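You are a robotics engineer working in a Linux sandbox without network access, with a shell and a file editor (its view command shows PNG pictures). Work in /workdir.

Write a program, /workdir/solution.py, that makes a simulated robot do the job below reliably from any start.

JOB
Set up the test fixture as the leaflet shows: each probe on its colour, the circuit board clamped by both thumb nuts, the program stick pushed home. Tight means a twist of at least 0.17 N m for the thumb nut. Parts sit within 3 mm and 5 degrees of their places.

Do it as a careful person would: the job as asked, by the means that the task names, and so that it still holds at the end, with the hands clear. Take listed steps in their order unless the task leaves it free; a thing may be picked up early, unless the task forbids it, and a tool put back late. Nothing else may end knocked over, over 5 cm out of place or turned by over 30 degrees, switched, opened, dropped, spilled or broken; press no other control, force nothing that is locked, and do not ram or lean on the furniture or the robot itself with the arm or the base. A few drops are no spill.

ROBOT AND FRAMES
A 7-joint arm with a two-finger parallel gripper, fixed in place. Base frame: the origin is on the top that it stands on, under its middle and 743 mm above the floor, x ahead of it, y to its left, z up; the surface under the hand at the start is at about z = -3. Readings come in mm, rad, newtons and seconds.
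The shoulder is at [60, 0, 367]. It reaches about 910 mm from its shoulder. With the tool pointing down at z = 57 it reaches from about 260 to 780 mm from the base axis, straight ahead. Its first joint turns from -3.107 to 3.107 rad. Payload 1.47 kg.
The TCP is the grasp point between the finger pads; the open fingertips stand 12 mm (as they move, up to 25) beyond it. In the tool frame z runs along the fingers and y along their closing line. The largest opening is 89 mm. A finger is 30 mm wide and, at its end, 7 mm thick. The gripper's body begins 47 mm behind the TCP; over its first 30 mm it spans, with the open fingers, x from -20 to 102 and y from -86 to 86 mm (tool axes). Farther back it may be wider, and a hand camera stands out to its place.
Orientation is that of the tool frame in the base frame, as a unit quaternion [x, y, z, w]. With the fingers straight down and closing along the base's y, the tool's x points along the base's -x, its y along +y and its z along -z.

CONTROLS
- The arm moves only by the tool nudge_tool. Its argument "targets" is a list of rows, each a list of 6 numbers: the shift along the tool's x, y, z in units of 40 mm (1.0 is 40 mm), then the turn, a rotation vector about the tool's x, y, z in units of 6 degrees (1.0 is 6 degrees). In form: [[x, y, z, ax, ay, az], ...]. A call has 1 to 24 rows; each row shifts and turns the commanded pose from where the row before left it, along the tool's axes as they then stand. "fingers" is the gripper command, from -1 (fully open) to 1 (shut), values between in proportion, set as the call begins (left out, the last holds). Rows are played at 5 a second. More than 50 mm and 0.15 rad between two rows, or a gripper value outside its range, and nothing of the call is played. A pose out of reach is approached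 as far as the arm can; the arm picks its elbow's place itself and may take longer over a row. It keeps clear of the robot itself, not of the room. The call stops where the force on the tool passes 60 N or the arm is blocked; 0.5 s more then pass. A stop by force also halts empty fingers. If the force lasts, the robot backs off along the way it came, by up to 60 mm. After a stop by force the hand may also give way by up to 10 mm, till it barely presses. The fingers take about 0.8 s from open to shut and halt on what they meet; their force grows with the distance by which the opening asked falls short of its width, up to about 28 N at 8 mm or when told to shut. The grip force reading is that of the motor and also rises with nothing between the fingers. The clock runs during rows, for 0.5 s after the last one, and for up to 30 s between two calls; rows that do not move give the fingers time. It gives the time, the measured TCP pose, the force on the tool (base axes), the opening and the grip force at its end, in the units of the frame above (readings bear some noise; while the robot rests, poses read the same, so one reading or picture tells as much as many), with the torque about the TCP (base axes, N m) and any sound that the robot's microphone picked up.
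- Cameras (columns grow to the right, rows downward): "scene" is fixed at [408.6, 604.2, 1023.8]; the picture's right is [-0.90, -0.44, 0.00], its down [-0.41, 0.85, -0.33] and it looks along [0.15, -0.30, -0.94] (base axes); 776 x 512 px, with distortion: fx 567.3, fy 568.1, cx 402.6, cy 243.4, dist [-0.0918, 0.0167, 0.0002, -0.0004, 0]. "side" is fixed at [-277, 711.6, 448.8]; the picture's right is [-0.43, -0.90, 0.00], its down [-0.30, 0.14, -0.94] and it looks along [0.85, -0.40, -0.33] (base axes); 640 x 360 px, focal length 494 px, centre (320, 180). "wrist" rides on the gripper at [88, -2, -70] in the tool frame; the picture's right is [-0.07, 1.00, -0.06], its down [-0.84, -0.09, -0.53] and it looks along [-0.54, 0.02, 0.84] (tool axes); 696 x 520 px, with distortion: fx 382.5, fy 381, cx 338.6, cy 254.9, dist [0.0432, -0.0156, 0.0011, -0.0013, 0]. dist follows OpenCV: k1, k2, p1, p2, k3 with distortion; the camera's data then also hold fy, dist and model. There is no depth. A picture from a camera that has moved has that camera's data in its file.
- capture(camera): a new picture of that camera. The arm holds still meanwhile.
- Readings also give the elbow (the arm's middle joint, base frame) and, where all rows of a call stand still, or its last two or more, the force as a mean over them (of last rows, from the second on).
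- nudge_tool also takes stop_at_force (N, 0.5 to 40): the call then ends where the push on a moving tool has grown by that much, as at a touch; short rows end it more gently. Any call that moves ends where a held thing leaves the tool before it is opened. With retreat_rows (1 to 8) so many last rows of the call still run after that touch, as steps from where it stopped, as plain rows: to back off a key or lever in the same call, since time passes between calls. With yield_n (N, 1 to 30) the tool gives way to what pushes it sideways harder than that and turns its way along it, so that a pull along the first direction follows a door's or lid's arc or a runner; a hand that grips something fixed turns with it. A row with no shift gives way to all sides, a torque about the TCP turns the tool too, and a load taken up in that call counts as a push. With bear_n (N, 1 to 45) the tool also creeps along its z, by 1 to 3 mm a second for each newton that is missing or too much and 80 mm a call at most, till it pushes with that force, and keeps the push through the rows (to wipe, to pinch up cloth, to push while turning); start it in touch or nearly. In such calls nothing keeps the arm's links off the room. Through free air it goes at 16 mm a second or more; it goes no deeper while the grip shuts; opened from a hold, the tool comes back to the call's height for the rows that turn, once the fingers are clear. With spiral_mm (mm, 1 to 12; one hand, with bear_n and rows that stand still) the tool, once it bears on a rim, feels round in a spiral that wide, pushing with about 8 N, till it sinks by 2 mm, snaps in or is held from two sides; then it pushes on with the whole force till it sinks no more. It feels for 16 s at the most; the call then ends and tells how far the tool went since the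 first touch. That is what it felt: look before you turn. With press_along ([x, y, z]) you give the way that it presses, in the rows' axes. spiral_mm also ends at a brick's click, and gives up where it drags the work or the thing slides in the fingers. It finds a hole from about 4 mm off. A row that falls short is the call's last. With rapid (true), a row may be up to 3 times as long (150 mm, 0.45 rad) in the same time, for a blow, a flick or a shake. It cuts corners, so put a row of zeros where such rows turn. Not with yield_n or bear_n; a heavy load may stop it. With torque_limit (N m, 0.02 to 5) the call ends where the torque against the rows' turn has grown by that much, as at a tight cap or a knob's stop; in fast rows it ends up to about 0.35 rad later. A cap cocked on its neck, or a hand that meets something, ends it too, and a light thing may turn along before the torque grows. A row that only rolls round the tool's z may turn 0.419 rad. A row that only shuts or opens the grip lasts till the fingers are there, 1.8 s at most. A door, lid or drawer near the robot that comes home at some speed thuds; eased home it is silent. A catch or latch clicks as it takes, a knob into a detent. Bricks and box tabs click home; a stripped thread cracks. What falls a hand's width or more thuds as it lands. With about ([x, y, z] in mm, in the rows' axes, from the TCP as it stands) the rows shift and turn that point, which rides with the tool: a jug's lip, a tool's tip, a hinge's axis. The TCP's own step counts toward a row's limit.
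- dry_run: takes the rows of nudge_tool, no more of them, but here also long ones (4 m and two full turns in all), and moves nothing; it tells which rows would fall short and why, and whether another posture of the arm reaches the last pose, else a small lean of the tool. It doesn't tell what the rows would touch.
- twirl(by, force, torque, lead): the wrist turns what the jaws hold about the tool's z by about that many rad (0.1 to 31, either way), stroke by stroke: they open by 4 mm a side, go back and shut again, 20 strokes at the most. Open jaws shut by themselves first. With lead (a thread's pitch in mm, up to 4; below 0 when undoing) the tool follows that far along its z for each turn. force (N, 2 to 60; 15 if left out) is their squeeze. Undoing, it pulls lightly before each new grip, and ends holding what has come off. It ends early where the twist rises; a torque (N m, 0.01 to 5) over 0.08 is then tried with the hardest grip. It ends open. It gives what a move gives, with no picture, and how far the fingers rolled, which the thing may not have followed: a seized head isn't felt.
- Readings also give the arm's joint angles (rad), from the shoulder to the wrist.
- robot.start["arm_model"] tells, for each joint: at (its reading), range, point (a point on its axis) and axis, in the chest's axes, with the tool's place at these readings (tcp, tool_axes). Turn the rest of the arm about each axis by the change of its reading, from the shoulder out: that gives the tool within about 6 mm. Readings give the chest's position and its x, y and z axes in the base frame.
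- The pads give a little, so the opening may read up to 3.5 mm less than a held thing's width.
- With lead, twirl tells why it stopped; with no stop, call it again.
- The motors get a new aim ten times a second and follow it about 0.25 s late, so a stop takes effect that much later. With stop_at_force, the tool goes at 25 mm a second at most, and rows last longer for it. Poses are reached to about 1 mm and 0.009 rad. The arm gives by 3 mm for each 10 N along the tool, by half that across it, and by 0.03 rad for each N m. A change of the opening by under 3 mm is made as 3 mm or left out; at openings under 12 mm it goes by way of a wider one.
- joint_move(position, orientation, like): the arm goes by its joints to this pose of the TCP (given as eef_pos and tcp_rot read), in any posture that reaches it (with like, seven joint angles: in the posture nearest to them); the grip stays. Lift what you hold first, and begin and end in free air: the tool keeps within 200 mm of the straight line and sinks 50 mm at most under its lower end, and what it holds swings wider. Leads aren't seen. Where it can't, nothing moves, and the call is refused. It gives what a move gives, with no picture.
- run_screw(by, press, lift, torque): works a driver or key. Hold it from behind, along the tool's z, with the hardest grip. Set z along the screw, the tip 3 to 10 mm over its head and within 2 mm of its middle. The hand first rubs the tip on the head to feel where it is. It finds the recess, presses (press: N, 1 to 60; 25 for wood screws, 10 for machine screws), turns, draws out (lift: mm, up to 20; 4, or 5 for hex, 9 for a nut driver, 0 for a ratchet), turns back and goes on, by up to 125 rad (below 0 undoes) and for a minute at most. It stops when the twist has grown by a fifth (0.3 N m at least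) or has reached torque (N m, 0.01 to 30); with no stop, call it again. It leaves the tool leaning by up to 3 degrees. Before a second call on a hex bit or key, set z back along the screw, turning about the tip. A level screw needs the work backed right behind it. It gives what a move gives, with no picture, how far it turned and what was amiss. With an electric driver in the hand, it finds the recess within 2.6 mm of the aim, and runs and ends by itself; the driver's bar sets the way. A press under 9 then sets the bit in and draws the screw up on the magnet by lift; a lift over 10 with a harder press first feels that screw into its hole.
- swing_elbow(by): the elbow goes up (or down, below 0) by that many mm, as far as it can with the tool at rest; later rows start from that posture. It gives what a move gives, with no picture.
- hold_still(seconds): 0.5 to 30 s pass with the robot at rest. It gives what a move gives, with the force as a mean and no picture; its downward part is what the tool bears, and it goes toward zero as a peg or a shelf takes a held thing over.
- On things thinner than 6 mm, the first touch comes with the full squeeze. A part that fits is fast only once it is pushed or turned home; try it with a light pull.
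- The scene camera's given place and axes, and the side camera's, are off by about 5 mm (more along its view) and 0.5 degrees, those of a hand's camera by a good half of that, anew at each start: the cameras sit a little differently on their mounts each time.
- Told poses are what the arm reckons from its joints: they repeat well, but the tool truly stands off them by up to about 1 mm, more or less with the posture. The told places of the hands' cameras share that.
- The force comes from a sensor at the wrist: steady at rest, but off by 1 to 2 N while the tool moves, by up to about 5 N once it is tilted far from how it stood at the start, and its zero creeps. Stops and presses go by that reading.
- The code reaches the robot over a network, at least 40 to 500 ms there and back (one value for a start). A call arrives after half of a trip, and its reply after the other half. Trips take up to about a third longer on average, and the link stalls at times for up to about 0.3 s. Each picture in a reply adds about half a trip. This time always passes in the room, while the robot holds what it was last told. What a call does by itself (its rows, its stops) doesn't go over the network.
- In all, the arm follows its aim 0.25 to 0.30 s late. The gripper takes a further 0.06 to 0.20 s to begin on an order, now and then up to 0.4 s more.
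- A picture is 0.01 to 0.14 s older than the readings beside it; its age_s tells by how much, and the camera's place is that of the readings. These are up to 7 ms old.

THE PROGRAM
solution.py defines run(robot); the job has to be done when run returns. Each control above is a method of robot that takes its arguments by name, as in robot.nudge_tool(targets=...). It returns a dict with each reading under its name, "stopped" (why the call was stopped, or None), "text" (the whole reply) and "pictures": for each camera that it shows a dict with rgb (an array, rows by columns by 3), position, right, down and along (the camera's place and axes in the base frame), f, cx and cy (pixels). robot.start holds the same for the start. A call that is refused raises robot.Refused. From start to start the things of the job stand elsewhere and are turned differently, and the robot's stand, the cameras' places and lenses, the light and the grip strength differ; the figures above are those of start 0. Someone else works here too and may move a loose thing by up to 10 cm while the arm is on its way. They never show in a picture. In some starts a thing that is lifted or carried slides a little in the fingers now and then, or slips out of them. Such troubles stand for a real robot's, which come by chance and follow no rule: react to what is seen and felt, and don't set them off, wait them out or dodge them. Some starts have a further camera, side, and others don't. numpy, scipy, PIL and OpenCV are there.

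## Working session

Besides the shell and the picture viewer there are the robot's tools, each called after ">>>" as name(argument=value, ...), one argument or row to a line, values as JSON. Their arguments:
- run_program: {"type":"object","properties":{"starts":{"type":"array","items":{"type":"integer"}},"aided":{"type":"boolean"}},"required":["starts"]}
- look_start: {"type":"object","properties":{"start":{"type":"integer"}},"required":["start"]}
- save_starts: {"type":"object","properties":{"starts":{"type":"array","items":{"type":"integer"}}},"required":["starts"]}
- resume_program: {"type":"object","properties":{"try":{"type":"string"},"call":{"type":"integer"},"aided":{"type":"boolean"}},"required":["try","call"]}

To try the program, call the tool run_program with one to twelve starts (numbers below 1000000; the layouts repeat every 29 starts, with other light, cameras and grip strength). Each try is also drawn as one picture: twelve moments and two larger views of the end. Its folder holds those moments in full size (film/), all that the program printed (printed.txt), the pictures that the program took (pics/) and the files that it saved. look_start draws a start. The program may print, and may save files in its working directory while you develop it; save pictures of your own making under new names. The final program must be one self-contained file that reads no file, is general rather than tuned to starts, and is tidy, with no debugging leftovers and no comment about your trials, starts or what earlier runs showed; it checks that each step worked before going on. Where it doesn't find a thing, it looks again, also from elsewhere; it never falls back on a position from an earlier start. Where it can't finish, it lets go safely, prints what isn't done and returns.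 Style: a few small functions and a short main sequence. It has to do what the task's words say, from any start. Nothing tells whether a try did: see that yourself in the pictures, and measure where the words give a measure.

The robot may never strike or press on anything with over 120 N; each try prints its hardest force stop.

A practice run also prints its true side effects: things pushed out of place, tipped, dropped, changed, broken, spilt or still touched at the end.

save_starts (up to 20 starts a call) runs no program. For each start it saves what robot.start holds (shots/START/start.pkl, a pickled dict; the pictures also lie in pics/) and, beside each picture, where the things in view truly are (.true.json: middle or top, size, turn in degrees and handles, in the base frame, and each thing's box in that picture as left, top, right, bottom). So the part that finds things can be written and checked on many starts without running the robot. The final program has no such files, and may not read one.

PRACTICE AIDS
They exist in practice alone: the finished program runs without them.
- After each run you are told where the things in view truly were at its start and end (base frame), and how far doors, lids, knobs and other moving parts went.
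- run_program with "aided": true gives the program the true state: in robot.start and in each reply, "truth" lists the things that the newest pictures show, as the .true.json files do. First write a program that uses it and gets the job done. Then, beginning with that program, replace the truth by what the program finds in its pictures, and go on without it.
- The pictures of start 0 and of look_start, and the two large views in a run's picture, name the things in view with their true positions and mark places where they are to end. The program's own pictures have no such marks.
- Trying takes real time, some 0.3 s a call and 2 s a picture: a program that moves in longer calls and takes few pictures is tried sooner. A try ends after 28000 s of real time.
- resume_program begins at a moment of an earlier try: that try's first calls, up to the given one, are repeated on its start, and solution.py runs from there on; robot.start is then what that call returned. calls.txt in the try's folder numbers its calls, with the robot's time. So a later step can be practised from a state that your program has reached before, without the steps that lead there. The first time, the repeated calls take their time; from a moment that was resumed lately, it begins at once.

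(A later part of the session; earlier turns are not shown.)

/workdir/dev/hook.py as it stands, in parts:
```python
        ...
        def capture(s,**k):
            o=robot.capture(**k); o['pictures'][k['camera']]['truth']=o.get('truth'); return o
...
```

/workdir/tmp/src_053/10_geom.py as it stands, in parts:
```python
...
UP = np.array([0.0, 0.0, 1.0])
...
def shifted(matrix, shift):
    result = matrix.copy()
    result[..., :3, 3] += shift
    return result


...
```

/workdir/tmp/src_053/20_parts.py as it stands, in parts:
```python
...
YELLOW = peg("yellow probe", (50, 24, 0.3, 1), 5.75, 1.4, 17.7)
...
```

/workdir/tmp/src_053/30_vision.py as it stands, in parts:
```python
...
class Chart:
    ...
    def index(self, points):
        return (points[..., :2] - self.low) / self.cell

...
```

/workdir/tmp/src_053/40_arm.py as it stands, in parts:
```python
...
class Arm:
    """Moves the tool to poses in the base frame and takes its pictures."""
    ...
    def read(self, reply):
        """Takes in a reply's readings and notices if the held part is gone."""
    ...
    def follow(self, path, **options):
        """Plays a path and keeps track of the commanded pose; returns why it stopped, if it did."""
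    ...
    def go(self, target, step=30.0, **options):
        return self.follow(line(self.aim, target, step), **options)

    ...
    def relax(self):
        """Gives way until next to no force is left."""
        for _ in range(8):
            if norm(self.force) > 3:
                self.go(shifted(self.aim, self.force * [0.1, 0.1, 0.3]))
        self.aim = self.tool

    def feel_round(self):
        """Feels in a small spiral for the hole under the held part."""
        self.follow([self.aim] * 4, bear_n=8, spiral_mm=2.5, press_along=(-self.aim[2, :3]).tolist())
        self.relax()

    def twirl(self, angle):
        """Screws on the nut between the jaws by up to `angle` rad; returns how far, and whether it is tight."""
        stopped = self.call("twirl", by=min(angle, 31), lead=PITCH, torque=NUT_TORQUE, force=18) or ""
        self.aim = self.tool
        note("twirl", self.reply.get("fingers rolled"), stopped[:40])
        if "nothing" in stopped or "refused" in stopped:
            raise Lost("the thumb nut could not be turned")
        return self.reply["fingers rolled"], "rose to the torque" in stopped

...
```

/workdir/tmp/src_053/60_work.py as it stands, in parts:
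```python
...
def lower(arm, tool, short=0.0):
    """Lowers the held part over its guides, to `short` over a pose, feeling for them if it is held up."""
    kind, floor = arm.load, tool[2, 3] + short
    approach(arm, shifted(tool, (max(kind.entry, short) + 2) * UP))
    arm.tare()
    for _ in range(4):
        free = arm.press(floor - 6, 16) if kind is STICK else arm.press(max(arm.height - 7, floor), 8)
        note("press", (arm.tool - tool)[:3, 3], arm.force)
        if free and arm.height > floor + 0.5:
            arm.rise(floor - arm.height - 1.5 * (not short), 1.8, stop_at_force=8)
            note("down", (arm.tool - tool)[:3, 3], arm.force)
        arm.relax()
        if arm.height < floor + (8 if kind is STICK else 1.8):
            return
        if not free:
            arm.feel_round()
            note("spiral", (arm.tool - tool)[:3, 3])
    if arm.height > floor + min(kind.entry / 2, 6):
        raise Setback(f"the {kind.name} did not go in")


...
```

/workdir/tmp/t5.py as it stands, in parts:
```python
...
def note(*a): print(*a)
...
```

```bash
cd /workdir; cat src/20_parts.py
```

```text
# ---------------------------------------------------------------- the kit

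MAT, TABLE = -24.0, -36.0           # heights in the fixture's frame
RACK = MAT + 14
STUDS, STUD_TOP = [(-68, 0), (68, 0)], 57.0
RINGS = [(x, y) for y in (15, -15) for x in (-28, 0, 28)]
PIN_HOLES = [(-48, -19), (46, 9)]
SOCKET = (62, -53)
RACK_HOLES = [(x, y) for y in (25, -25) for x in (-69, -23, 23, 69)]
PLATE_SEAT, BOARD_SEAT, BRIDGE_SEAT, NUT_SEAT = 14.0, 19.0, 20.6, 46.6
THREAD_START, PITCH = 54.0, 1.25
NUT_TORQUE = 0.26                   # N m, with a margin over the 0.17 that is asked for

FIXTURE = Shape(
    [Solid(rectangle(170, 106, 0, -13.7), -16, 0), Solid(rectangle(190, 116, 0, -13.7), MAT, -16)]
    + [Solid(circle(4, *stud), 0, STUD_TOP) for stud in STUDS],
    [(outline, 0, 1) for outline in [circle(8.85, *ring) for ring in RINGS]
     + [rectangle(100, 12, -25, -56.7), rectangle(14.6, 7.1, *SOCKET)]])


# The solids that the jaws may close on, the heights down to which the fingers may reach there (best first),
# the turn from the part's frame to one with the jaws along y, and the cost of holding it so.
Handle = namedtuple("Handle", "solids lows turn cost", defaults=(pose(), 0))
CROSSWISE, ENDWISE, OVER = pose(heading=90), pose(roll=90), pose(roll=180)


@dataclass(eq=False)
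class Kind:
    """A kind of part. Its frame has z up as it sits in the fixture."""
    name: str
    shape: Shape
    colour: tuple           # hue, its tolerance, least and greatest saturation
    symmetry: int           # how many equal turns about z leave it the same
    entry: float = 0        # height over its seat at which it meets its guides
    drop: float = 0         # height over its seat from which it may be let go
    handles: tuple = ()
    reversible: bool = False

    @property
    def width(self):
        return self.shape.body.size[1]

    @cached_property
    def turns(self):
        flips = [pose()] + [pose(2 * self.shape.body.centre, roll=180)] * self.reversible
        return np.array([flip @ pose(heading=360 * k / self.symmetry) for flip in flips for k in range(self.symmetry)])


def peg(name, colour, collar, radius, top, *more_handles):
    """A kind of part with a collar, a shank below it and a tip of the given radius above it."""
    solids = [Solid(circle(collar), 0, 11.5), Solid(circle(2.75), -11.7, 0), Solid(circle(radius), 11.5, top)]
    handles = (Handle([0], (2, 4, -3, -6)), Handle([1, 2], (-4,), ENDWISE, 14), *more_handles)
    return Kind(name, Shape(solids), colour, 36, 12, 8, handles)


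GREY, MAT_GREEN = (0, 180, 0, 0.2), (165, 28, 0.25, 1)
RED = peg("red probe", (358, 24, 0.3, 1), 5.75, 1.4, 17.7)
YELLOW = peg("yellow probe", (50, 24, 0.3, 1), 5.75, 1.4, 17.7)
BLUE = peg("blue probe", (218, 24, 0.3, 1), 5.75, 1.4, 17.7)
PIN = peg("locating pin", GREY, 5.55, 2.35, 26, Handle([2], (13,), cost=9))
PEGS = (RED, YELLOW, BLUE, PIN)
SLEEVE = Kind("spacer sleeve", Shape([Solid(circle(8.75), 0, 13.7)], holes([circle(4.4)], 0, 13.7)),
              GREY, 36, STUD_TOP, 35, (Handle([0], (2.5, 6, -8, -16)), Handle([0], (-6, 4), ENDWISE, 10)), True)
PLATE = Kind("carrier plate",
             Shape([Solid(rectangle(162, 56), 0, 5)],
                   holes([circle(4.55, *at) for at in STUDS] + [circle(3.05, *at) for at in PIN_HOLES]
                         + [circle(2.85, *at) for at in RINGS], 0, 5)),
             (50, 180, 0, 0.5), 1, STUD_TOP - PLATE_SEAT, 0, (Handle([0], (-7, -3, 0.7)),))
BOARD = Kind("circuit board",
             Shape([Solid(rectangle(112, 52), 0, 1.6), Solid(rectangle(16, 20, -46.5, 12.6), 1.6, 12.6)],
                   holes([circle(2.95, *at) for at in PIN_HOLES], 0, 1.6)
                   + [(circle(20.5), 2.2, 1), (circle(18.2), 3.5, 1), (circle(8.6), 3.5, 1),
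                      (rectangle(10, 10, 46.5, -14.5), 2.8, 1)]),
             (125, 40, 0.1, 1), 1, 8, 5,
             (Handle([0], (-2.8,)), Handle([1], (3.5,), cost=9), Handle([1], (3.5,), CROSSWISE, 9)))
BRIDGE = Kind("clamp bridge",
              Shape([Solid(rectangle(162, 24), 16, 26)] + [Solid(rectangle(10, 22, x), 0, 16) for x in (-29, 29)],
                    holes([circle(4.55, *at) for at in STUDS], 16, 26)),
              (215, 25, 0.25, 1), 2, STUD_TOP - BRIDGE_SEAT - 16, 2,
              (Handle([0], (7, 12, 17)), Handle([1], (-13, -11, -9, -7), OVER @ CROSSWISE, 10)))
NUT = Kind("thumb nut",
           Shape([Solid(circle(12.6), 2.3, 14.7), Solid(circle(7.7), 0, 2.3)], holes([circle(4.7)], 0, 14.7)),
           GREY, 36, STUD_TOP - THREAD_START, 0,
           (Handle([0], (3, -3)), Handle([0], (-12, -18), OVER, 1), Handle([0, 1], (-8, 1), ENDWISE, 10)))
STICK = Kind("program stick", Shape([Solid(rectangle(11.4, 19.4), 0, 33), Solid(rectangle(4.4, 11.5), -9.6, 0)]),
             (272, 30, 0.2, 1), 2, 10, 0,
             (Handle([0], (2, 6, 12, 22, -18)), Handle([0], (2, 6, 12, 22, -18), CROSSWISE, 1),
              Handle([0, 1], (-15, -7, -23), ENDWISE, 10)))
SLABS = (PLATE, BOARD, BRIDGE)
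PEG_RACK = Kind("rack", Shape([Solid(rectangle(176, 86), 0, RACK - MAT)]), GREY, 2)
HOLDER = Kind("stick holder", Shape([Solid(rectangle(42, 32), 0, 13)], [(rectangle(14, 6.5), 13, 1)]), GREY, 2)

MAT_SLAB = Shape([Solid(rectangle(700, 300), TABLE, MAT)], [(rectangle(691, 291), MAT, 1)])
RESTS = Shape([Solid(rectangle(10, 40, x, 75), MAT, MAT + 12) for x in (-275, -195)]
              + [Solid(rectangle(10, 36, x, 85), MAT, MAT + 12) for x in (205, 265)])       # in the mat's frame
LEAFLET = Shape([Solid(rectangle(460, 200 - 0.4 * z, 0, 100 + 0.2 * z), 0, z + 10) for z in range(0, 350, 10)])
STAND = Shape([Solid(rectangle(275, 360, 10, 50), 0, 100), Solid(circle(175), 0, 20)])       # the robot's own
```

>>> resume_program(
  try="053_start1069",
  call=188,
  aided=true,
)

```text
start 1069: the program ran to its end; ended at 309 s after 1 calls; force stops 1, the hardest at 89 N; side effects: probe is still touched; picture: runs/057_start1069/film.png
truly, at the start (base frame, mm): red probe middle [737.0, 176.0, 20.0], turned -175.0 degrees; yellow probe middle [691.0, 176.0, 20.0], turned -42.0 degrees; blue probe middle [644.0, 225.0, 20.0], turned 96.0 degrees; blue probe middle [783.0, 177.0, 20.0], turned 162.0 degrees; red probe middle [690.0, 226.0, 20.0], turned 167.0 degrees; yellow probe middle [726.0, 251.0, 18.0], turned -65.0 degrees; locating pin middle [782.0, 227.0, 24.0], turned -41.0 degrees; locating pin middle [645.0, 175.0, 24.0], turned -2.0 degrees; spacer sleeve middle [565.0, 244.0, 9.0], turned -63.0 degrees; spacer sleeve middle [403.0, -31.0, 9.0], turned 104.0 degrees; carrier plate middle [716.0, 35.0, 17.0], turned 150.0 degrees; circuit board middle [241.0, 34.0, 21.0], turned -1.0 degrees; clamp bridge middle [238.0, 131.0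, 15.0], turned 7.0 degrees; thumb nut middle [365.0, 259.0, 10.0], turned 163.0 degrees; thumb nut middle [336.0, 183.0, 10.0], turned 27.0 degrees; program stick middle [284.0, 195.0, 8.0], turned 138.0 degrees
truly, at the end (base frame, mm): red probe middle [480.0, 64.0, 30.0], turned 176.0 degrees; yellow probe middle [480.0, 34.0, 40.0], turned -12.0 degrees; blue probe middle [644.0, 225.0, 20.0], turned 96.0 degrees; blue probe middle [783.0, 177.0, 20.0], turned 162.0 degrees; red probe middle [508.0, 34.0, 30.0], turned 144.0 degrees; yellow probe middle [726.0, 251.0, 18.0], turned -65.0 degrees; locating pin middle [782.0, 227.0, 24.0], turned -41.0 degrees; locating pin middle [645.0, 175.0, 24.0], turned -2.0 degrees; spacer sleeve middle [565.0, 244.0, 9.0], turned -63.0 degrees; spacer sleeve middle [404.0, -31.0, 9.0], turned 104.0 degrees; carrier plate middle [716.0, 35.0, 17.0], turned 150.0 degrees; circuit board middle [241.0, 34.0, 21.0], turned -1.0 degrees; clamp bridge middle [238.0, 131.0, 15.0], turned 7.0 degrees; thumb nut middle [366.0, 259.0, 10.0], turned 163.0 degrees; thumb nut middle [336.0, 183.0, 10.0], turned 27.0 degrees; program stick middle [284.0, 195.0, 8.0], turned 138.0 degrees
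clock: 308.3
eef_pos: [473.2, 28.3, 61.4]
tcp_rot: [0.937, 0.35, -0.001, 0.001]
wrist_force: [1.3, -0.8, -0.2]
moment: [0.02, 0.04, -0.02]
width: 12.1
grasp_force: 27.7
joint angles: [0.042, 0.414, 0.023, 2.438, -0.042, 0.29, -0.613]
elbow: [226.1, 8.0, 613.9]
joints allow a turn about the tool's z of: [4.538, -3.142]
chest position: [-0.1, 0.2, 367.0]
chest axes: [[1.0, 0.0, 0.0], [0.0, 1.0, 0.0], [0.0, 0.0, 1.0]]
stops so far: 1, the hardest at 89 N
real 2 cpu 0 MB 98
```

```bash
cd /workdir; python - <<'EOF'
import glob,re
n=0;tot=0
for f in sorted(glob.glob('runs/0[2-5]*/log.txt')):
    for line in open(f):
        if '| place' in line: tot+=1
        if 'spiral' in line:
            parts=line.split(' | ')
            i=[k for k,p in enumerate(parts) if p.startswith(('press','down','spiral'))]
            name=re.sub(r'[\d.]+ (True|False).*',r'\1',parts[0])
            print(f.split('/')[1],name,' | '.join(parts[i[0]:i[-1]+1])[:330]); n+=1
print(n,tot)
EOF
```

```text
020_start10 [48] == program stick True press (-0.3 0 7.7) (-3.3 -0.6 17.2) | heard snap | spiral (-0.3 -3.2 0.2) | press (-0.3 -3.2 0.2) (-1.7 0.1 -0.4)
021_start12 [63] == locating pin True press (0.1 0.1 9.4) (-4 -2.3 10.4) | spiral (-0.9 -1.1 -1.1) | press (-0.9 -1.1 -1.1) (-1.1 2.3 0.8)
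021_start12 [75] == spacer sleeve True press (0.1 -0.1 51.3) (0.1 0.2 0.1) | down (0.2 0.2 46.2) (0 0 0.6) | press (0.1 0.2 46.1) (-2 -0.6 8.7) | spiral (-0.5 -0.6 -0.4) | press (-0.5 -0.6 -0.4) (1.1 2.5 0.4)
021_start13 [66] == spacer sleeve True press (-0.3 0.3 52.2) (-0.1 0.3 -0.2) | down (0.3 0.2 46.3) (-0.5 0.1 0.5) | press (0.3 0.2 46.2) (-2.7 -0.8 8.3) | spiral (-1.4 -0.3 -0.2) | press (-1.4 -0.3 -0.2) (2.7 0.1 1.2)
021_start16 [18] == secure blue probe 0.51 press (-0.3 0.3 9.6) (-3.7 -1.1 8.6) | spiral (-2.4 -0.3 1.5) | press (-2.5 -0.5 0.2) (0 0.2 0)

021_start16 [63] == locating pin True press (0.8 0.2 11.2) (-1.7 -0.1 10.7) | spiral (-1.6 0 -0.5) | press (-1.6 0 -0.5) (1.9 1.8 0.4)
021_start16 [69] == spacer sleeve True press (-0.2 0.2 57.3) (-4.4 -0.6 11.6) | spiral (-1.5 -0.6 -0.3) | press (-1.5 -0.6 -0.3) (4.3 1.4 -0.9)
021_start16 [75] == spacer sleeve True press (0.1 0.1 51.7) (0 0.2 0.1) | down (0.1 -0.3 46.1) (-0.6 0.3 0.8) | press (0.2 -0.3 46.1) (-3.6 -0.1 8.6) | spiral (-0.4 -0.8 0) | press (-0.4 -0.8 0) (0.6 1.2 0.5)
021_start16 [107] == thumb nut True press (0.5 0.5 3.5) (-2.7 0.3 9.6) | spiral (-0.9 -2 -1.2) | press (-0.9 -2 -1.2) (2.6 1.5 -0.5)
022_start18 [42] == blue probe True press (0.8 0.4 10.3) (-3.5 0.4 9.4) | spiral (-1 0.6 1.4) | press (-0.7 0.6 -0.3) (-0.2 -0.1 1.3)
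022_start18 [60] == locating pin True press (1 -0.4 7.6) (2.7 0 0.6) | down (1.3 -0.6 1.8) (2.2 -1 0.4) | press (1.4 -0.6 1.8) (-0.4 -1.7 8.3) | spiral (0.9 -0.7 2) | press (1.3 -0.6 1.8) (-1.5 -0.1 8.4) | spiral (2.2 -1.4 1.8) | press (2.1 -1.2 1.8) (-4 1.5 10.5) | spiral (1.6 -0.4 1.8)
022_start18 [90] == clamp bridge True press (0.8 -0.5 15.3) (-1.4 0 -0.6) | down (0.9 0.1 9.9) (-0.1 0.2 -0.1) | press (0.9 0.1 9.9) (-4 -0.5 10.6) | spiral (-0.7 0.4 1.1) | press (-0.9 0.4 0.5) (0.7 0.1 -0.2)
022_start19 [78] == locating pin True press (0.1 -0.1 6.7) (-0.4 0.2 -0.8) | down (1.2 -0.7 2.1) (1.8 -0.3 -1.4) | press (1.3 -0.6 2.1) (-0.9 -1.4 9.2) | spiral (1.8 -1.4 1.6) | press (1.9 -1.3 1.6) (-1.3 0.9 9.8)
022_start19 [84] == spacer sleeve True press (-0.6 0.3 52.5) (1.1 -0.5 0.2) | down (0.2 0.6 46.9) (0.2 -0.5 0.6) | press (0.2 0.6 46.9) (-2.2 -0.4 8.2) | spiral (-1 -2 0.3) | press (-1 -2 0.3) (1.6 3.6 0.2)
022_start23 [69] == spacer sleeve True press (0.2 0.2 51.8) (0.3 0.3 0.3) | down (0.2 0.2 46.1) (-0.2 0.1 0.5) | press (0.3 0.2 46.1) (-3.4 -1.1 11.8) | spiral (0.8 -0.2 0.6) | press (0.7 -0.3 -0.2) (-0.2 0.3 -0.2)
022_start23 [75] == spacer sleeve True press (-0.5 0.6 52) (0.4 -0.7 0.5) | down (-0.4 0.5 46.5) (0.1 0.1 0.6) | press (-0.3 0.6 46.5) (-2.9 -0.9 8.3) | spiral (-0.9 -3.8 0.7) | press (-0.8 -3.6 0.1) (-2 -1.9 2.6)
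022_start23 [81] == carrier plate True press (-0.5 -1.4 38) (0.3 -0.2 -0.1) | down (0.2 -1.3 32) (0.2 -0.1 1.4) | press (0.4 -1.1 32) (-3.1 -1 8.6) | spiral (0.1 -0.3 1.4) | press (0 0 0) (0.2 0 0.5)
022_start25 [54] == locating pin True press (0.3 -0.4 9.8) (-3.8 0.7 9.2) | spiral (-0.6 -0.9 -1.1) | press (-0.6 -0.9 -1.1) (2.4 2.2 -0.3)
022_start25 [60] == locating pin True press (-0.2 0.3 10.7) (-2.5 1.7 9.8) | spiral (-1.1 -0.1 1.7) | press (-1.2 0.2 -0.1) (-0.3 0.2 1.4)
022_start25 [90] == clamp bridge True press (0.1 0.7 15.4) (-0.2 -0.8 0.1) | down (0 0.7 9.3) (-0.8 0 2.3) | press (0.2 0.6 9.3) (-2.1 -0.7 8.3) | spiral (0 -0.4 1.1) | press (0 -0.4 -0.1) (-0.3 0.2 0)
022_start27 [81] == locating pin True press (1 0.4 11.1) (-2 -0.2 10.2) | spiral (-0.6 -0.3 0.7) | press (-0.5 -0.4 -0.3) (0.7 -0.8 0.2)
022_start27 [93] == spacer sleeve True press (0.3 -0.4 51.7) (0.2 0.5 0.1) | down (0.3 -0.3 46.6) (0.3 0 0.4) | press (0.3 -0.3 46.5) (-3 -0.8 8.7) | spiral (0.9 -0.4 -0.2) | press (0.9 -0.4 -0.2) (-1.1 1.6 0.9)
022_start28 [78] == carrier plate True press (0 -0.2 37.6) (0.2 -0.2 0) | down (0.8 0.6 32.1) (-0.4 -0.1 0.7) | press (0.8 0.6 31.9) (-1.2 0.4 9.7) | spiral (-0.8 0.6 -1.2) | press (-0.8 0.6 -1.2) (1.7 -1.9 0.9)
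025_start19 [78] == carrier plate True press (0.2 0.1 37.5) (0.1 0.1 0.3) | down (0 0 32) (-0.6 -0.1 1.8) | press (0.1 0 32) (-3 0.1 9.5) | spiral (-0.6 -1 0.3) | press (-0.6 -1 0.3) (0.9 2.1 0.8)
025_start19 [96] == thumb nut True press (0.8 -0.2 3.4) (-2.6 -1.7 8.6) | spiral (0 -0.3 -1.2) | press (0 -0.3 -1.2) (1.3 2.5 0.9)
025_start19 [104] == thumb nut True press (0.5 0.7 3.3) (-2.6 0.4 9.8) | spiral (-0.2 -0.5 -2) | press (-0.2 -0.5 -2) (1.5 -2.4 0.1)
025_start21 [60] == locating pin True press (-0.3 -0.3 11.3) (-0.8 1.4 9) | spiral (-1.1 0 -1) | press (-1.1 0 -1) (2.5 0.9 -0.1)
025_start22 [69] == spacer sleeve True press (0.5 0.4 51) (0.1 0.2 0.5) | down (1.1 0.4 46.4) (0 -0.1 1) | press (1.1 0.5 46.4) (-2.2 -0.8 8.5) | spiral (-1.4 0.4 0.7) | press (-1.4 0.6 -0.5) (0.3 0 0.7)
025_start27 [24] == red probe True press (0.4 -0.2 14.6) (-1.5 -1.3 8.5) | spiral (-2.4 0.3 14.4) | press (-2.3 0.4 14.4) (-2.7 -1.5 10.7) | spiral (-5.8 -0.3 14.7) | press (-5.6 -0.2 14.7) (-2.5 -1.1 9.5) | spiral (-9.4 -0.6 14.5) | press (-9.3 -0.4 14.5) (-1.9 -1.4 9.5) | spiral (-11.9 1.1 14.3)

025_start6 [90] == clamp bridge True press (0.5 -0.1 15.1) (0.1 -0.2 0.2) | down (0.3 -0.2 8.9) (-0.3 0.1 2) | press (0.4 -0.2 8.9) (-1.5 -2.1 8.9) | spiral (-0.1 -0.1 0.7) | press (0.1 0 -0.6) (0.1 0.1 0)
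025_start8 [122] == thumb nut True press (0.7 0 3.7) (-1.8 -0.5 10.3) | spiral (-1.1 -0.8 -1.2) | press (-1.1 -0.8 -1.2) (-0.2 1.9 2.9)
039_start21 [78] == carrier plate True press (0.1 -0.2 37.9) (-0.2 -0.2 0.1) | down (0.2 -0.6 32.1) (-0.5 0.3 1.3) | press (0.3 -0.6 32) (-0.9 1.3 8.8) | spiral (-2.4 0.5 -1.5) | press (-2.4 0.5 -1.5) (1.4 -2.4 1.9)
039_start21 [122] == program stick True press (0.8 0.2 9.4) (-3.3 3 18.8) | heard snap | spiral (-0.6 0.8 2) | press (0.1 0.9 0.4) (-1.7 2.9 15.6)
039_start58 [72] == spacer sleeve True press (0.4 0 52.6) (-1 1.4 -0.3) | down (-0.1 -0.4 46.6) (-0.4 0 0.9) | press (0.2 -0.2 46.6) (-3 -0.9 8.2) | spiral (0.7 0.5 1.3) | press (0.9 0.7 0.3) (0.1 -0.4 0)
039_start61 [90] == clamp bridge True press (0.7 -0.7 15.1) (-0.4 0.2 0) | down (0.6 -0.5 9.4) (-0.3 0.1 0.5) | press (0.6 -0.4 9.3) (-3.8 -0.9 8.9) | spiral (-1 0.5 1.2) | press (-0.8 0.5 0) (0.1 0 -0.2)
039_start63 [18] == red probe True press (0 0.2 9.3) (-3.9 -1.2 10.4) | spiral (-0.2 -0.4 -0.3) | press (-0.2 -0.4 -0.3) (-0.6 2.3 -0.8)
039_start63 [66] == spacer sleeve True press (0.5 -0.6 51.8) (-1.9 1.6 0.6) | down (0.6 -0.5 46.1) (-2.3 1.5 0.6) | press (0.9 -0.3 46.1) (-3.5 -0.7 10.2) | spiral (0.7 0.8 1) | press (0.7 0.6 -0.1) (-0.1 -0.2 0.1)
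039_start63 [114] == clamp bridge True press (-0.3 -0.7 15.5) (0.3 2.3 0.8) | down (-0.2 -0.6 8.2) (-0.2 1.9 0.3) | press (0.4 -0.1 3.7) (-0.4 0.3 9.2) | spiral (-1.7 -1.9 1.1) | press (-1.2 -1.6 0.6) (-0.5 -1 11.2)
039_start65 [69] == spacer sleeve True press (0.2 0.1 51.6) (0.7 0.2 0) | down (0.7 0.1 46.7) (0.1 -0.1 0.7) | press (0.8 0.1 46.7) (-1.2 -0.8 8.2) | spiral (-0.2 -0.6 1.6) | press (0.7 -0.6 0.6) (-3.1 0 12)
039_start65 [81] == carrier plate True press (0 -0.4 37.7) (-0.1 -0.2 0.1) | down (0.5 0.1 31.9) (-1.6 -0.1 1.5) | press (0.5 -0.1 31.9) (-1.4 0.3 9.6) | spiral (-2.3 -2.8 0) | press (-2.3 -2.8 0) (1.6 -4.9 0.5)
039_start65 [93] == clamp bridge True press (-0.3 -0.5 15.1) (0 0.1 0.3) | down (-0.5 -1 8.6) (0.1 0 0) | press (0.1 -1 7.4) (-0.9 -1 10.5) | spiral (-1.4 -0.3 0.5) | press (-1.6 -0.1 -0.9) (0.4 -0.2 -0.2)
039_start67 [18] == secure yellow probe 0.52 press (-0.4 -0.2 7) (0.1 -0.1 0.1) | down (0.6 -0.7 6.2) (0 -0.1 0.1) | press (0.3 -0.7 5.9) (-2.5 1.1 10.1) | spiral (-3.9 0.4 1.1) | press (-3.8 0.5 0.2) (0.2 -0.1 0)

039_start67 [84] == spacer sleeve True press (0 0.6 51.6) (1.5 0 0) | down (0.2 -0.1 46.4) (0.7 -0.1 0.8) | press (0.3 0 46.3) (-0.8 -0.1 8.7) | spiral (1 0.1 9.1) | press (1 0.1 9.1) (-0.1 0.2 2.5)
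039_start82 [18] == secure locating pin 0.52 press (0 0.1 9.3) (-0.2 4.4 8.6) | spiral (0 2.2 0.9) | press (0 2.3 -0.4) (0 0.1 -0.1)

039_start82 [81] == carrier plate True press (0 0.5 37.7) (-0.1 0.1 -0.2) | down (0.4 -0.6 32.1) (-0.1 0.1 0.9) | press (0.4 -0.8 32.1) (-1.8 2.2 8.1) | spiral (-2.4 0.3 0.1) | press (-2.4 0.3 0.1) (-2.1 -1.3 -0.5)
052_start1053 [62] == blue probe True press (0.2 0 10.3) (-3.8 -0.5 10.2) | spiral (-1.5 -1.5 2.2) | press (-1.4 -1.4 0.1) (-0.5 0.1 1.5)
052_start1053 [120] == carrier plate True press (0.2 0.9 37.7) (0 0.2 0.2) | down (0.4 0.7 32.3) (0.1 0.2 1.1) | press (0.5 0.7 32.3) (-1.4 -0.8 8.9) | spiral (-0.2 -0.5 1.2) | press (0.1 -0.5 0.6) (-1.5 -1 8.2)
052_start1053 [182] == program stick True press (0.8 -0.2 10.1) (-1.5 -0.8 16.1) | spiral (1.9 -0.9 5.3) | heard snap | press (2.3 -0.8 1) (-0.2 -0.8 13.3)
052_start6 [66] == spacer sleeve True press (0.3 0.4 50.7) (0.1 -0.4 -0.4) | down (0.5 0.2 45.9) (-0.3 -0.5 -0.3) | press (0.9 0.1 45.8) (-2.8 -1.2 11.9) | spiral (-0.4 -1.1 -1) | press (-0.4 -1.1 -1) (1.8 1.9 0.9)
052_start6 [72] == spacer sleeve True press (0.7 0.6 51.8) (-0.3 -1.1 0.4) | down (1.1 0.6 46.1) (-0.2 -0.1 -0.5) | press (1.2 0.6 46.1) (-2.9 -2.9 10.2) | spiral (0.6 0.3 0.7) | press (0.6 0.4 -0.3) (0 0.5 -0.1)
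052_start6 [78] == carrier plate True press (0.4 0.5 42.7) (-2.6 -1 12.5) | spiral (-3.3 0.3 -0.1) | press (-3.3 0.3 -0.1) (0.7 0.4 -0.1)
052_start82 [18] == secure locating pin 0.51 press (-0.5 0.2 10.5) (-1.7 2.9 9.8) | spiral (-1 2.5 1.9) | press (-1 2.8 0) (-0.2 0.8 2.6)

052_start82 [57] == locating pin True press (-0.1 0 9.1) (0.5 3.1 9.2) | spiral (-2.6 0.8 -1.4) | press (-2.6 0.8 -1.4) (1.6 -1.4 2.3)
052_start82 [63] == locating pin True press (-0.4 -0.1 9.3) (-2 2 8.6) | spiral (-3.5 1.5 1.2) | press (-3.5 1.5 1.2) (0.2 -0.3 -0.2)
055_start1069 [68] == spacer sleeve True press (0.2 0.2 51.9) (0.3 0 -0.2) | down (0.1 0.3 46.4) (0.4 -0.2 0.7) | press (0.6 0.2 46.4) (-2 0.3 11.3) | spiral (0.8 -0.6 1.2) | press (0.9 -0.4 0.2) (0.3 0.1 -0.1)
55 574
```

```bash
cd /workdir; cat dev/sub.py | head -20; python - <<'EOF'
import re
p='/workdir/src/40_arm.py'; s=open(p).read()
old=s[s.index('    def feel_round(self):'):s.index('    def twirl(self')]
new='''    def feel_round(self):
        """Bears down on the held part and, only if it stays on a rim, feels for its hole in a small spiral."""
        rim, bearing = self.height, dict(bear_n=8, press_along=(-self.aim[2, :3]).tolist())
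        self.follow([self.aim] * 4, **bearing)
        note("bear", self.height - rim, self.force)
        if self.height > rim - 2:
            self.follow([self.aim] * 4, spiral_mm=2.5, **bearing)
            note("felt", self.height - rim, self.reply.get("the tool went since the first touch"))
        self.relax()

'''
open(p,'w').write(s.replace(old,new))
p='/workdir/src/60_work.py'; s=open(p).read()
s=s.replace('''        if not free:
            arm.feel_round()''','''        if not free and arm.height > tool[2, 3] + min(kind.entry / 2, 4):
            arm.feel_round()''')
open(p,'w').write(s)
EOF
cat > tmp/exp13.py <<'EOF'

def run(robot):
    arm=Arm.__new__(Arm); arm.robot=robot; arm.zero=np.zeros(3); arm.load=None; arm.snapped=False; arm.read(robot.start); arm.aim=arm.tool
    arm.load=YELLOW; arm.grip=arm.width
    def truth():
        T=robot.capture(camera='scene').get('truth',[])+robot.capture(camera='wrist').get('truth',[])
        return [t['centre'] for t in T if 'probe' in str(t) and t['centre'][0]<560]
    tool=arm.tool.copy(); tool[:3,3]=[472.6,28.2,51.4]
    for k,(r,a) in enumerate([(1,0),(1,90),(1.2,180),(1.2,270),(1.6,45),(1.6,135),(1.6,225),(1.6,315),(2.2,0),(2.2,180),(2.2,90),(2.2,270)]):
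        arm.go(shifted(arm.aim,(tool[2,3]+18-arm.height)*UP),3)
        t=shifted(tool,[r*np.cos(np.radians(a)),r*np.sin(np.radians(a)),0])
        note('==',r,a)
        try: lower(arm,t)
        except Setback as e: note('!!',e)
        note('end',(arm.tool-tool)[:3,3],arm.reply.get('stops so far'))
    print(truth(),list(arm.reply))
EOF
sh dev/mk.sh tmp/exp13.py
```

```text
def sub(p,*pairs):
    s=open(p).read()
    for a,b in zip(pairs[::2],pairs[1::2]):
        assert a in s,(p,a)
        s=s.replace(a,b)
    open(p,'w').write(s)
def cut(p,a,b,new):
    s=open(p).read(); i=s.index(a); j=s.index(b,i) if b else len(s)
    open(p,'w').write(s[:i]+new+s[j:])
unused []
unused methods []
```

>>> resume_program(
  try="053_start1069",
  call=188,
  aided=true,
)

```text
start 1069: the program ran to its end; ended at 522 s after 163 calls; force stops 5, the hardest at 85 N; side effects: fixture base is still touched; probe is still touched; picture: runs/058_start1069/film.png
truly, at the start (base frame, mm): red probe middle [737.0, 176.0, 20.0], turned -175.0 degrees; yellow probe middle [691.0, 176.0, 20.0], turned -42.0 degrees; blue probe middle [644.0, 225.0, 20.0], turned 96.0 degrees; blue probe middle [783.0, 177.0, 20.0], turned 162.0 degrees; red probe middle [690.0, 226.0, 20.0], turned 167.0 degrees; yellow probe middle [726.0, 251.0, 18.0], turned -65.0 degrees; locating pin middle [782.0, 227.0, 24.0], turned -41.0 degrees; locating pin middle [645.0, 175.0, 24.0], turned -2.0 degrees; spacer sleeve middle [565.0, 244.0, 9.0], turned -63.0 degrees; spacer sleeve middle [403.0, -31.0, 9.0], turned 104.0 degrees; carrier plate middle [716.0, 35.0, 17.0], turned 150.0 degrees; circuit board middle [241.0, 34.0, 21.0], turned -1.0 degrees; clamp bridge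 middle [238.0, 131.0, 15.0], turned 7.0 degrees; thumb nut middle [365.0, 259.0, 10.0], turned 163.0 degrees; thumb nut middle [336.0, 183.0, 10.0], turned 27.0 degrees; program stick middle [284.0, 195.0, 8.0], turned 138.0 degrees
truly, at the end (base frame, mm): red probe middle [478.0, 64.0, 30.0], turned 176.0 degrees; yellow probe middle [478.0, 34.0, 31.0], turned -6.0 degrees; blue probe middle [644.0, 225.0, 20.0], turned 96.0 degrees; blue probe middle [783.0, 177.0, 20.0], turned 162.0 degrees; red probe middle [506.0, 34.0, 30.0], turned 144.0 degrees; yellow probe middle [726.0, 251.0, 18.0], turned -65.0 degrees; locating pin middle [782.0, 227.0, 24.0], turned -41.0 degrees; locating pin middle [645.0, 175.0, 24.0], turned -2.0 degrees; spacer sleeve middle [565.0, 244.0, 9.0], turned -63.0 degrees; spacer sleeve middle [403.0, -31.0, 9.0], turned 104.0 degrees; carrier plate middle [716.0, 35.0, 17.0], turned 150.0 degrees; circuit board middle [241.0, 34.0, 21.0], turned -1.0 degrees; clamp bridge middle [238.0, 131.0, 15.0], turned 7.0 degrees; thumb nut middle [366.0, 259.0, 10.0], turned 163.0 degrees; thumb nut middle [336.0, 183.0, 10.0], turned 27.0 degrees; program stick middle [284.0, 195.0, 8.0], turned 138.0 degrees
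[[478.0, 64.0, 30.0], [478.0, 34.0, 31.0], [506.0, 34.0, 30.0], [478.0, 64.0, 30.0], [478.0, 34.0, 31.0], [506.0, 34.0, 30.0]] ['stopped', 'text', 'clock', 'eef_pos', 'tcp_rot', 'wrist_force', 'moment', 'width', 'grasp_force', 'joint angles', 'elbow', "joints allow a turn about the tool's z of", 'chest position', 'chest axes', 'stops so far', 'truth', 'pictures']
real 443 cpu 1 MB 100
```

```bash
cd /workdir; cat runs/058_start1069/log.txt
```

```text
[0] == 1 0 | press (-0.7 -0.3 6.4) (0.7 -2 -0.3) | down (-0.4 0 0.5) (-1.5 -3.1 5.2) | end (0.6 -0.1 0.5) 1, the hardest at 89 N
[0] == 1 90 | press (0.1 -1 5.8) (2 -1.9 1.2) | down (0.5 -1 0.4) (1.2 -2.3 1.1) | end (0.5 0 0.4) 1, the hardest at 89 N
[0] == 1.20 180 | press (1.1 -0.4 7.2) (3 0 1.2) | down (1.3 -0.3 0.4) (1.7 0.2 5) | end (0.1 -0.3 0.4) 1, the hardest at 89 N
[0] == 1.20 270 | press (0.1 0.5 7.1) (1.5 2.4 0.8) | down (0.3 0.3 0.3) (-0.4 2.2 6.2) | end (0.2 -0.7 0.3) 1, the hardest at 89 N
[0] == 1.60 45 | press (-0.2 -0.3 11.1) (-3.1 -2.1 11.1) | bear -9.00 (0.8 -2 1.1) | spiral (-0.8 -1.1 2.1) | press (-0.7 -1.1 0.2) (-1 -0.9 4.4) | end (0.4 0 0.2) 1, the hardest at 89 N
[0] == 1.60 135 | press (0.9 -1.3 7.5) (3.3 -1.2 1.1) | STOP 402.80 stopped in row 5: the force on the tool passed its limit at 85 N (the readings are from after the stop); the commanded p (412.7 3.9 51.8 36.8 0.2 -0.2) (0 0.4 0 2.4 -0.1 0.3 -0.6) | down (0.2 -1.1 0.4) (-0.2 0 0.6) | end (-0.9 0 0.4) 2, the hardest at 89 N
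[0] == 1.60 225 | press (0 0.6 4.8) (0.9 1.2 0.5) | down (0 0.6 0.1) (0 1.2 4.1) | end (-1 -0.5 0.1) 2, the hardest at 89 N
[0] == 1.60 315 | press (-0.6 0.2 11.2) (-4.3 -0.4 10) | bear -8.70 (-1.5 2.1 0.7) | spiral (-1.7 0.3 1.8) | STOP 435.10 stopped in row 1: the force on the tool passed its limit at 60 N (the readings are from after the stop); the commanded p (412.6 3.8 51.9 37.5 0 -0.1) (0 0.4 0 2.4 -0.1 0.3 -0.6) | press (-1.6 0.5 0.3) (-0.2 0.3 0.2) | end (-0.5 -0.6 0.3) 3, the hardest at 89 N
[0] == 2.20 0 | press (0.6 -0.4 12) (-0.6 0.3 8.8) | bear -0.30 (-3.8 0.1 7.7) | STOP 452.70 stopped in row 4: the force on the tool passed its limit at 60 N (the readings are from after the stop); the commanded p (412.5 3.8 51.5 37 0 0) (0 0.4 0 2.4 -0.1 0.3 -0.6) | felt -10.60 [-1.6, -0.1, -10.4] | spiral (-3.2 -0.1 1.2) | press (-3.1 -0.2 0.1) (0 -0.2 0.4) | end (-0.9 -0.2 0.1) 4, the hardest at 89 N
[0] == 2.20 180 | press (1.1 -0.4 6.3) (3.1 -1.6 1) | down (0.8 -0.4 0.4) (3.2 -2.2 1.7) | STOP 472.40 stopped in row 1: the force on the tool passed its limit at 80 N (the readings are from after the stop); the commanded p (411.2 3.9 51.5 37 -0.1 0) (0 0.4 0 2.4 -0.1 0.3 -0.6) | end (-1.8 -0.2 1) 5, the hardest at 89 N
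[0] == 2.20 90 | press (0.9 -0.8 11.8) (-3.2 -0.2 11.6) | bear -0.10 (-1.1 0 7.3) | felt -11.60 [-2.1, -2.5, -11.5] | spiral (-2.3 -3.2 1.8) | STOP 499.70 stopped in row 1: the force on the tool passed its limit at 60 N (the readings are from after the stop); the commanded p (411.4 3.8 51.7 37.1 0.1 -0.1) (0 0.4 0 2.4 -0.1 0.3 -0.6) | press (-2.1 -3.2 0.3) (0 -0.1 0) | end (-2.1 -1 0.3) 6, the hardest at 89 N
[0] == 2.20 270 | press (-0.4 0.7 10.7) (-4.8 1.2 11) | bear -0.20 (-3.9 0.8 7.5) | felt -10.70 [-1.8, 0.6, -10.1] | spiral (-2.7 1.6 2) | press (-2.5 1.5 0.3) (-1.3 -0.3 4.4) | end (-2.5 -0.7 0.3) 6, the hardest at 89 N
```

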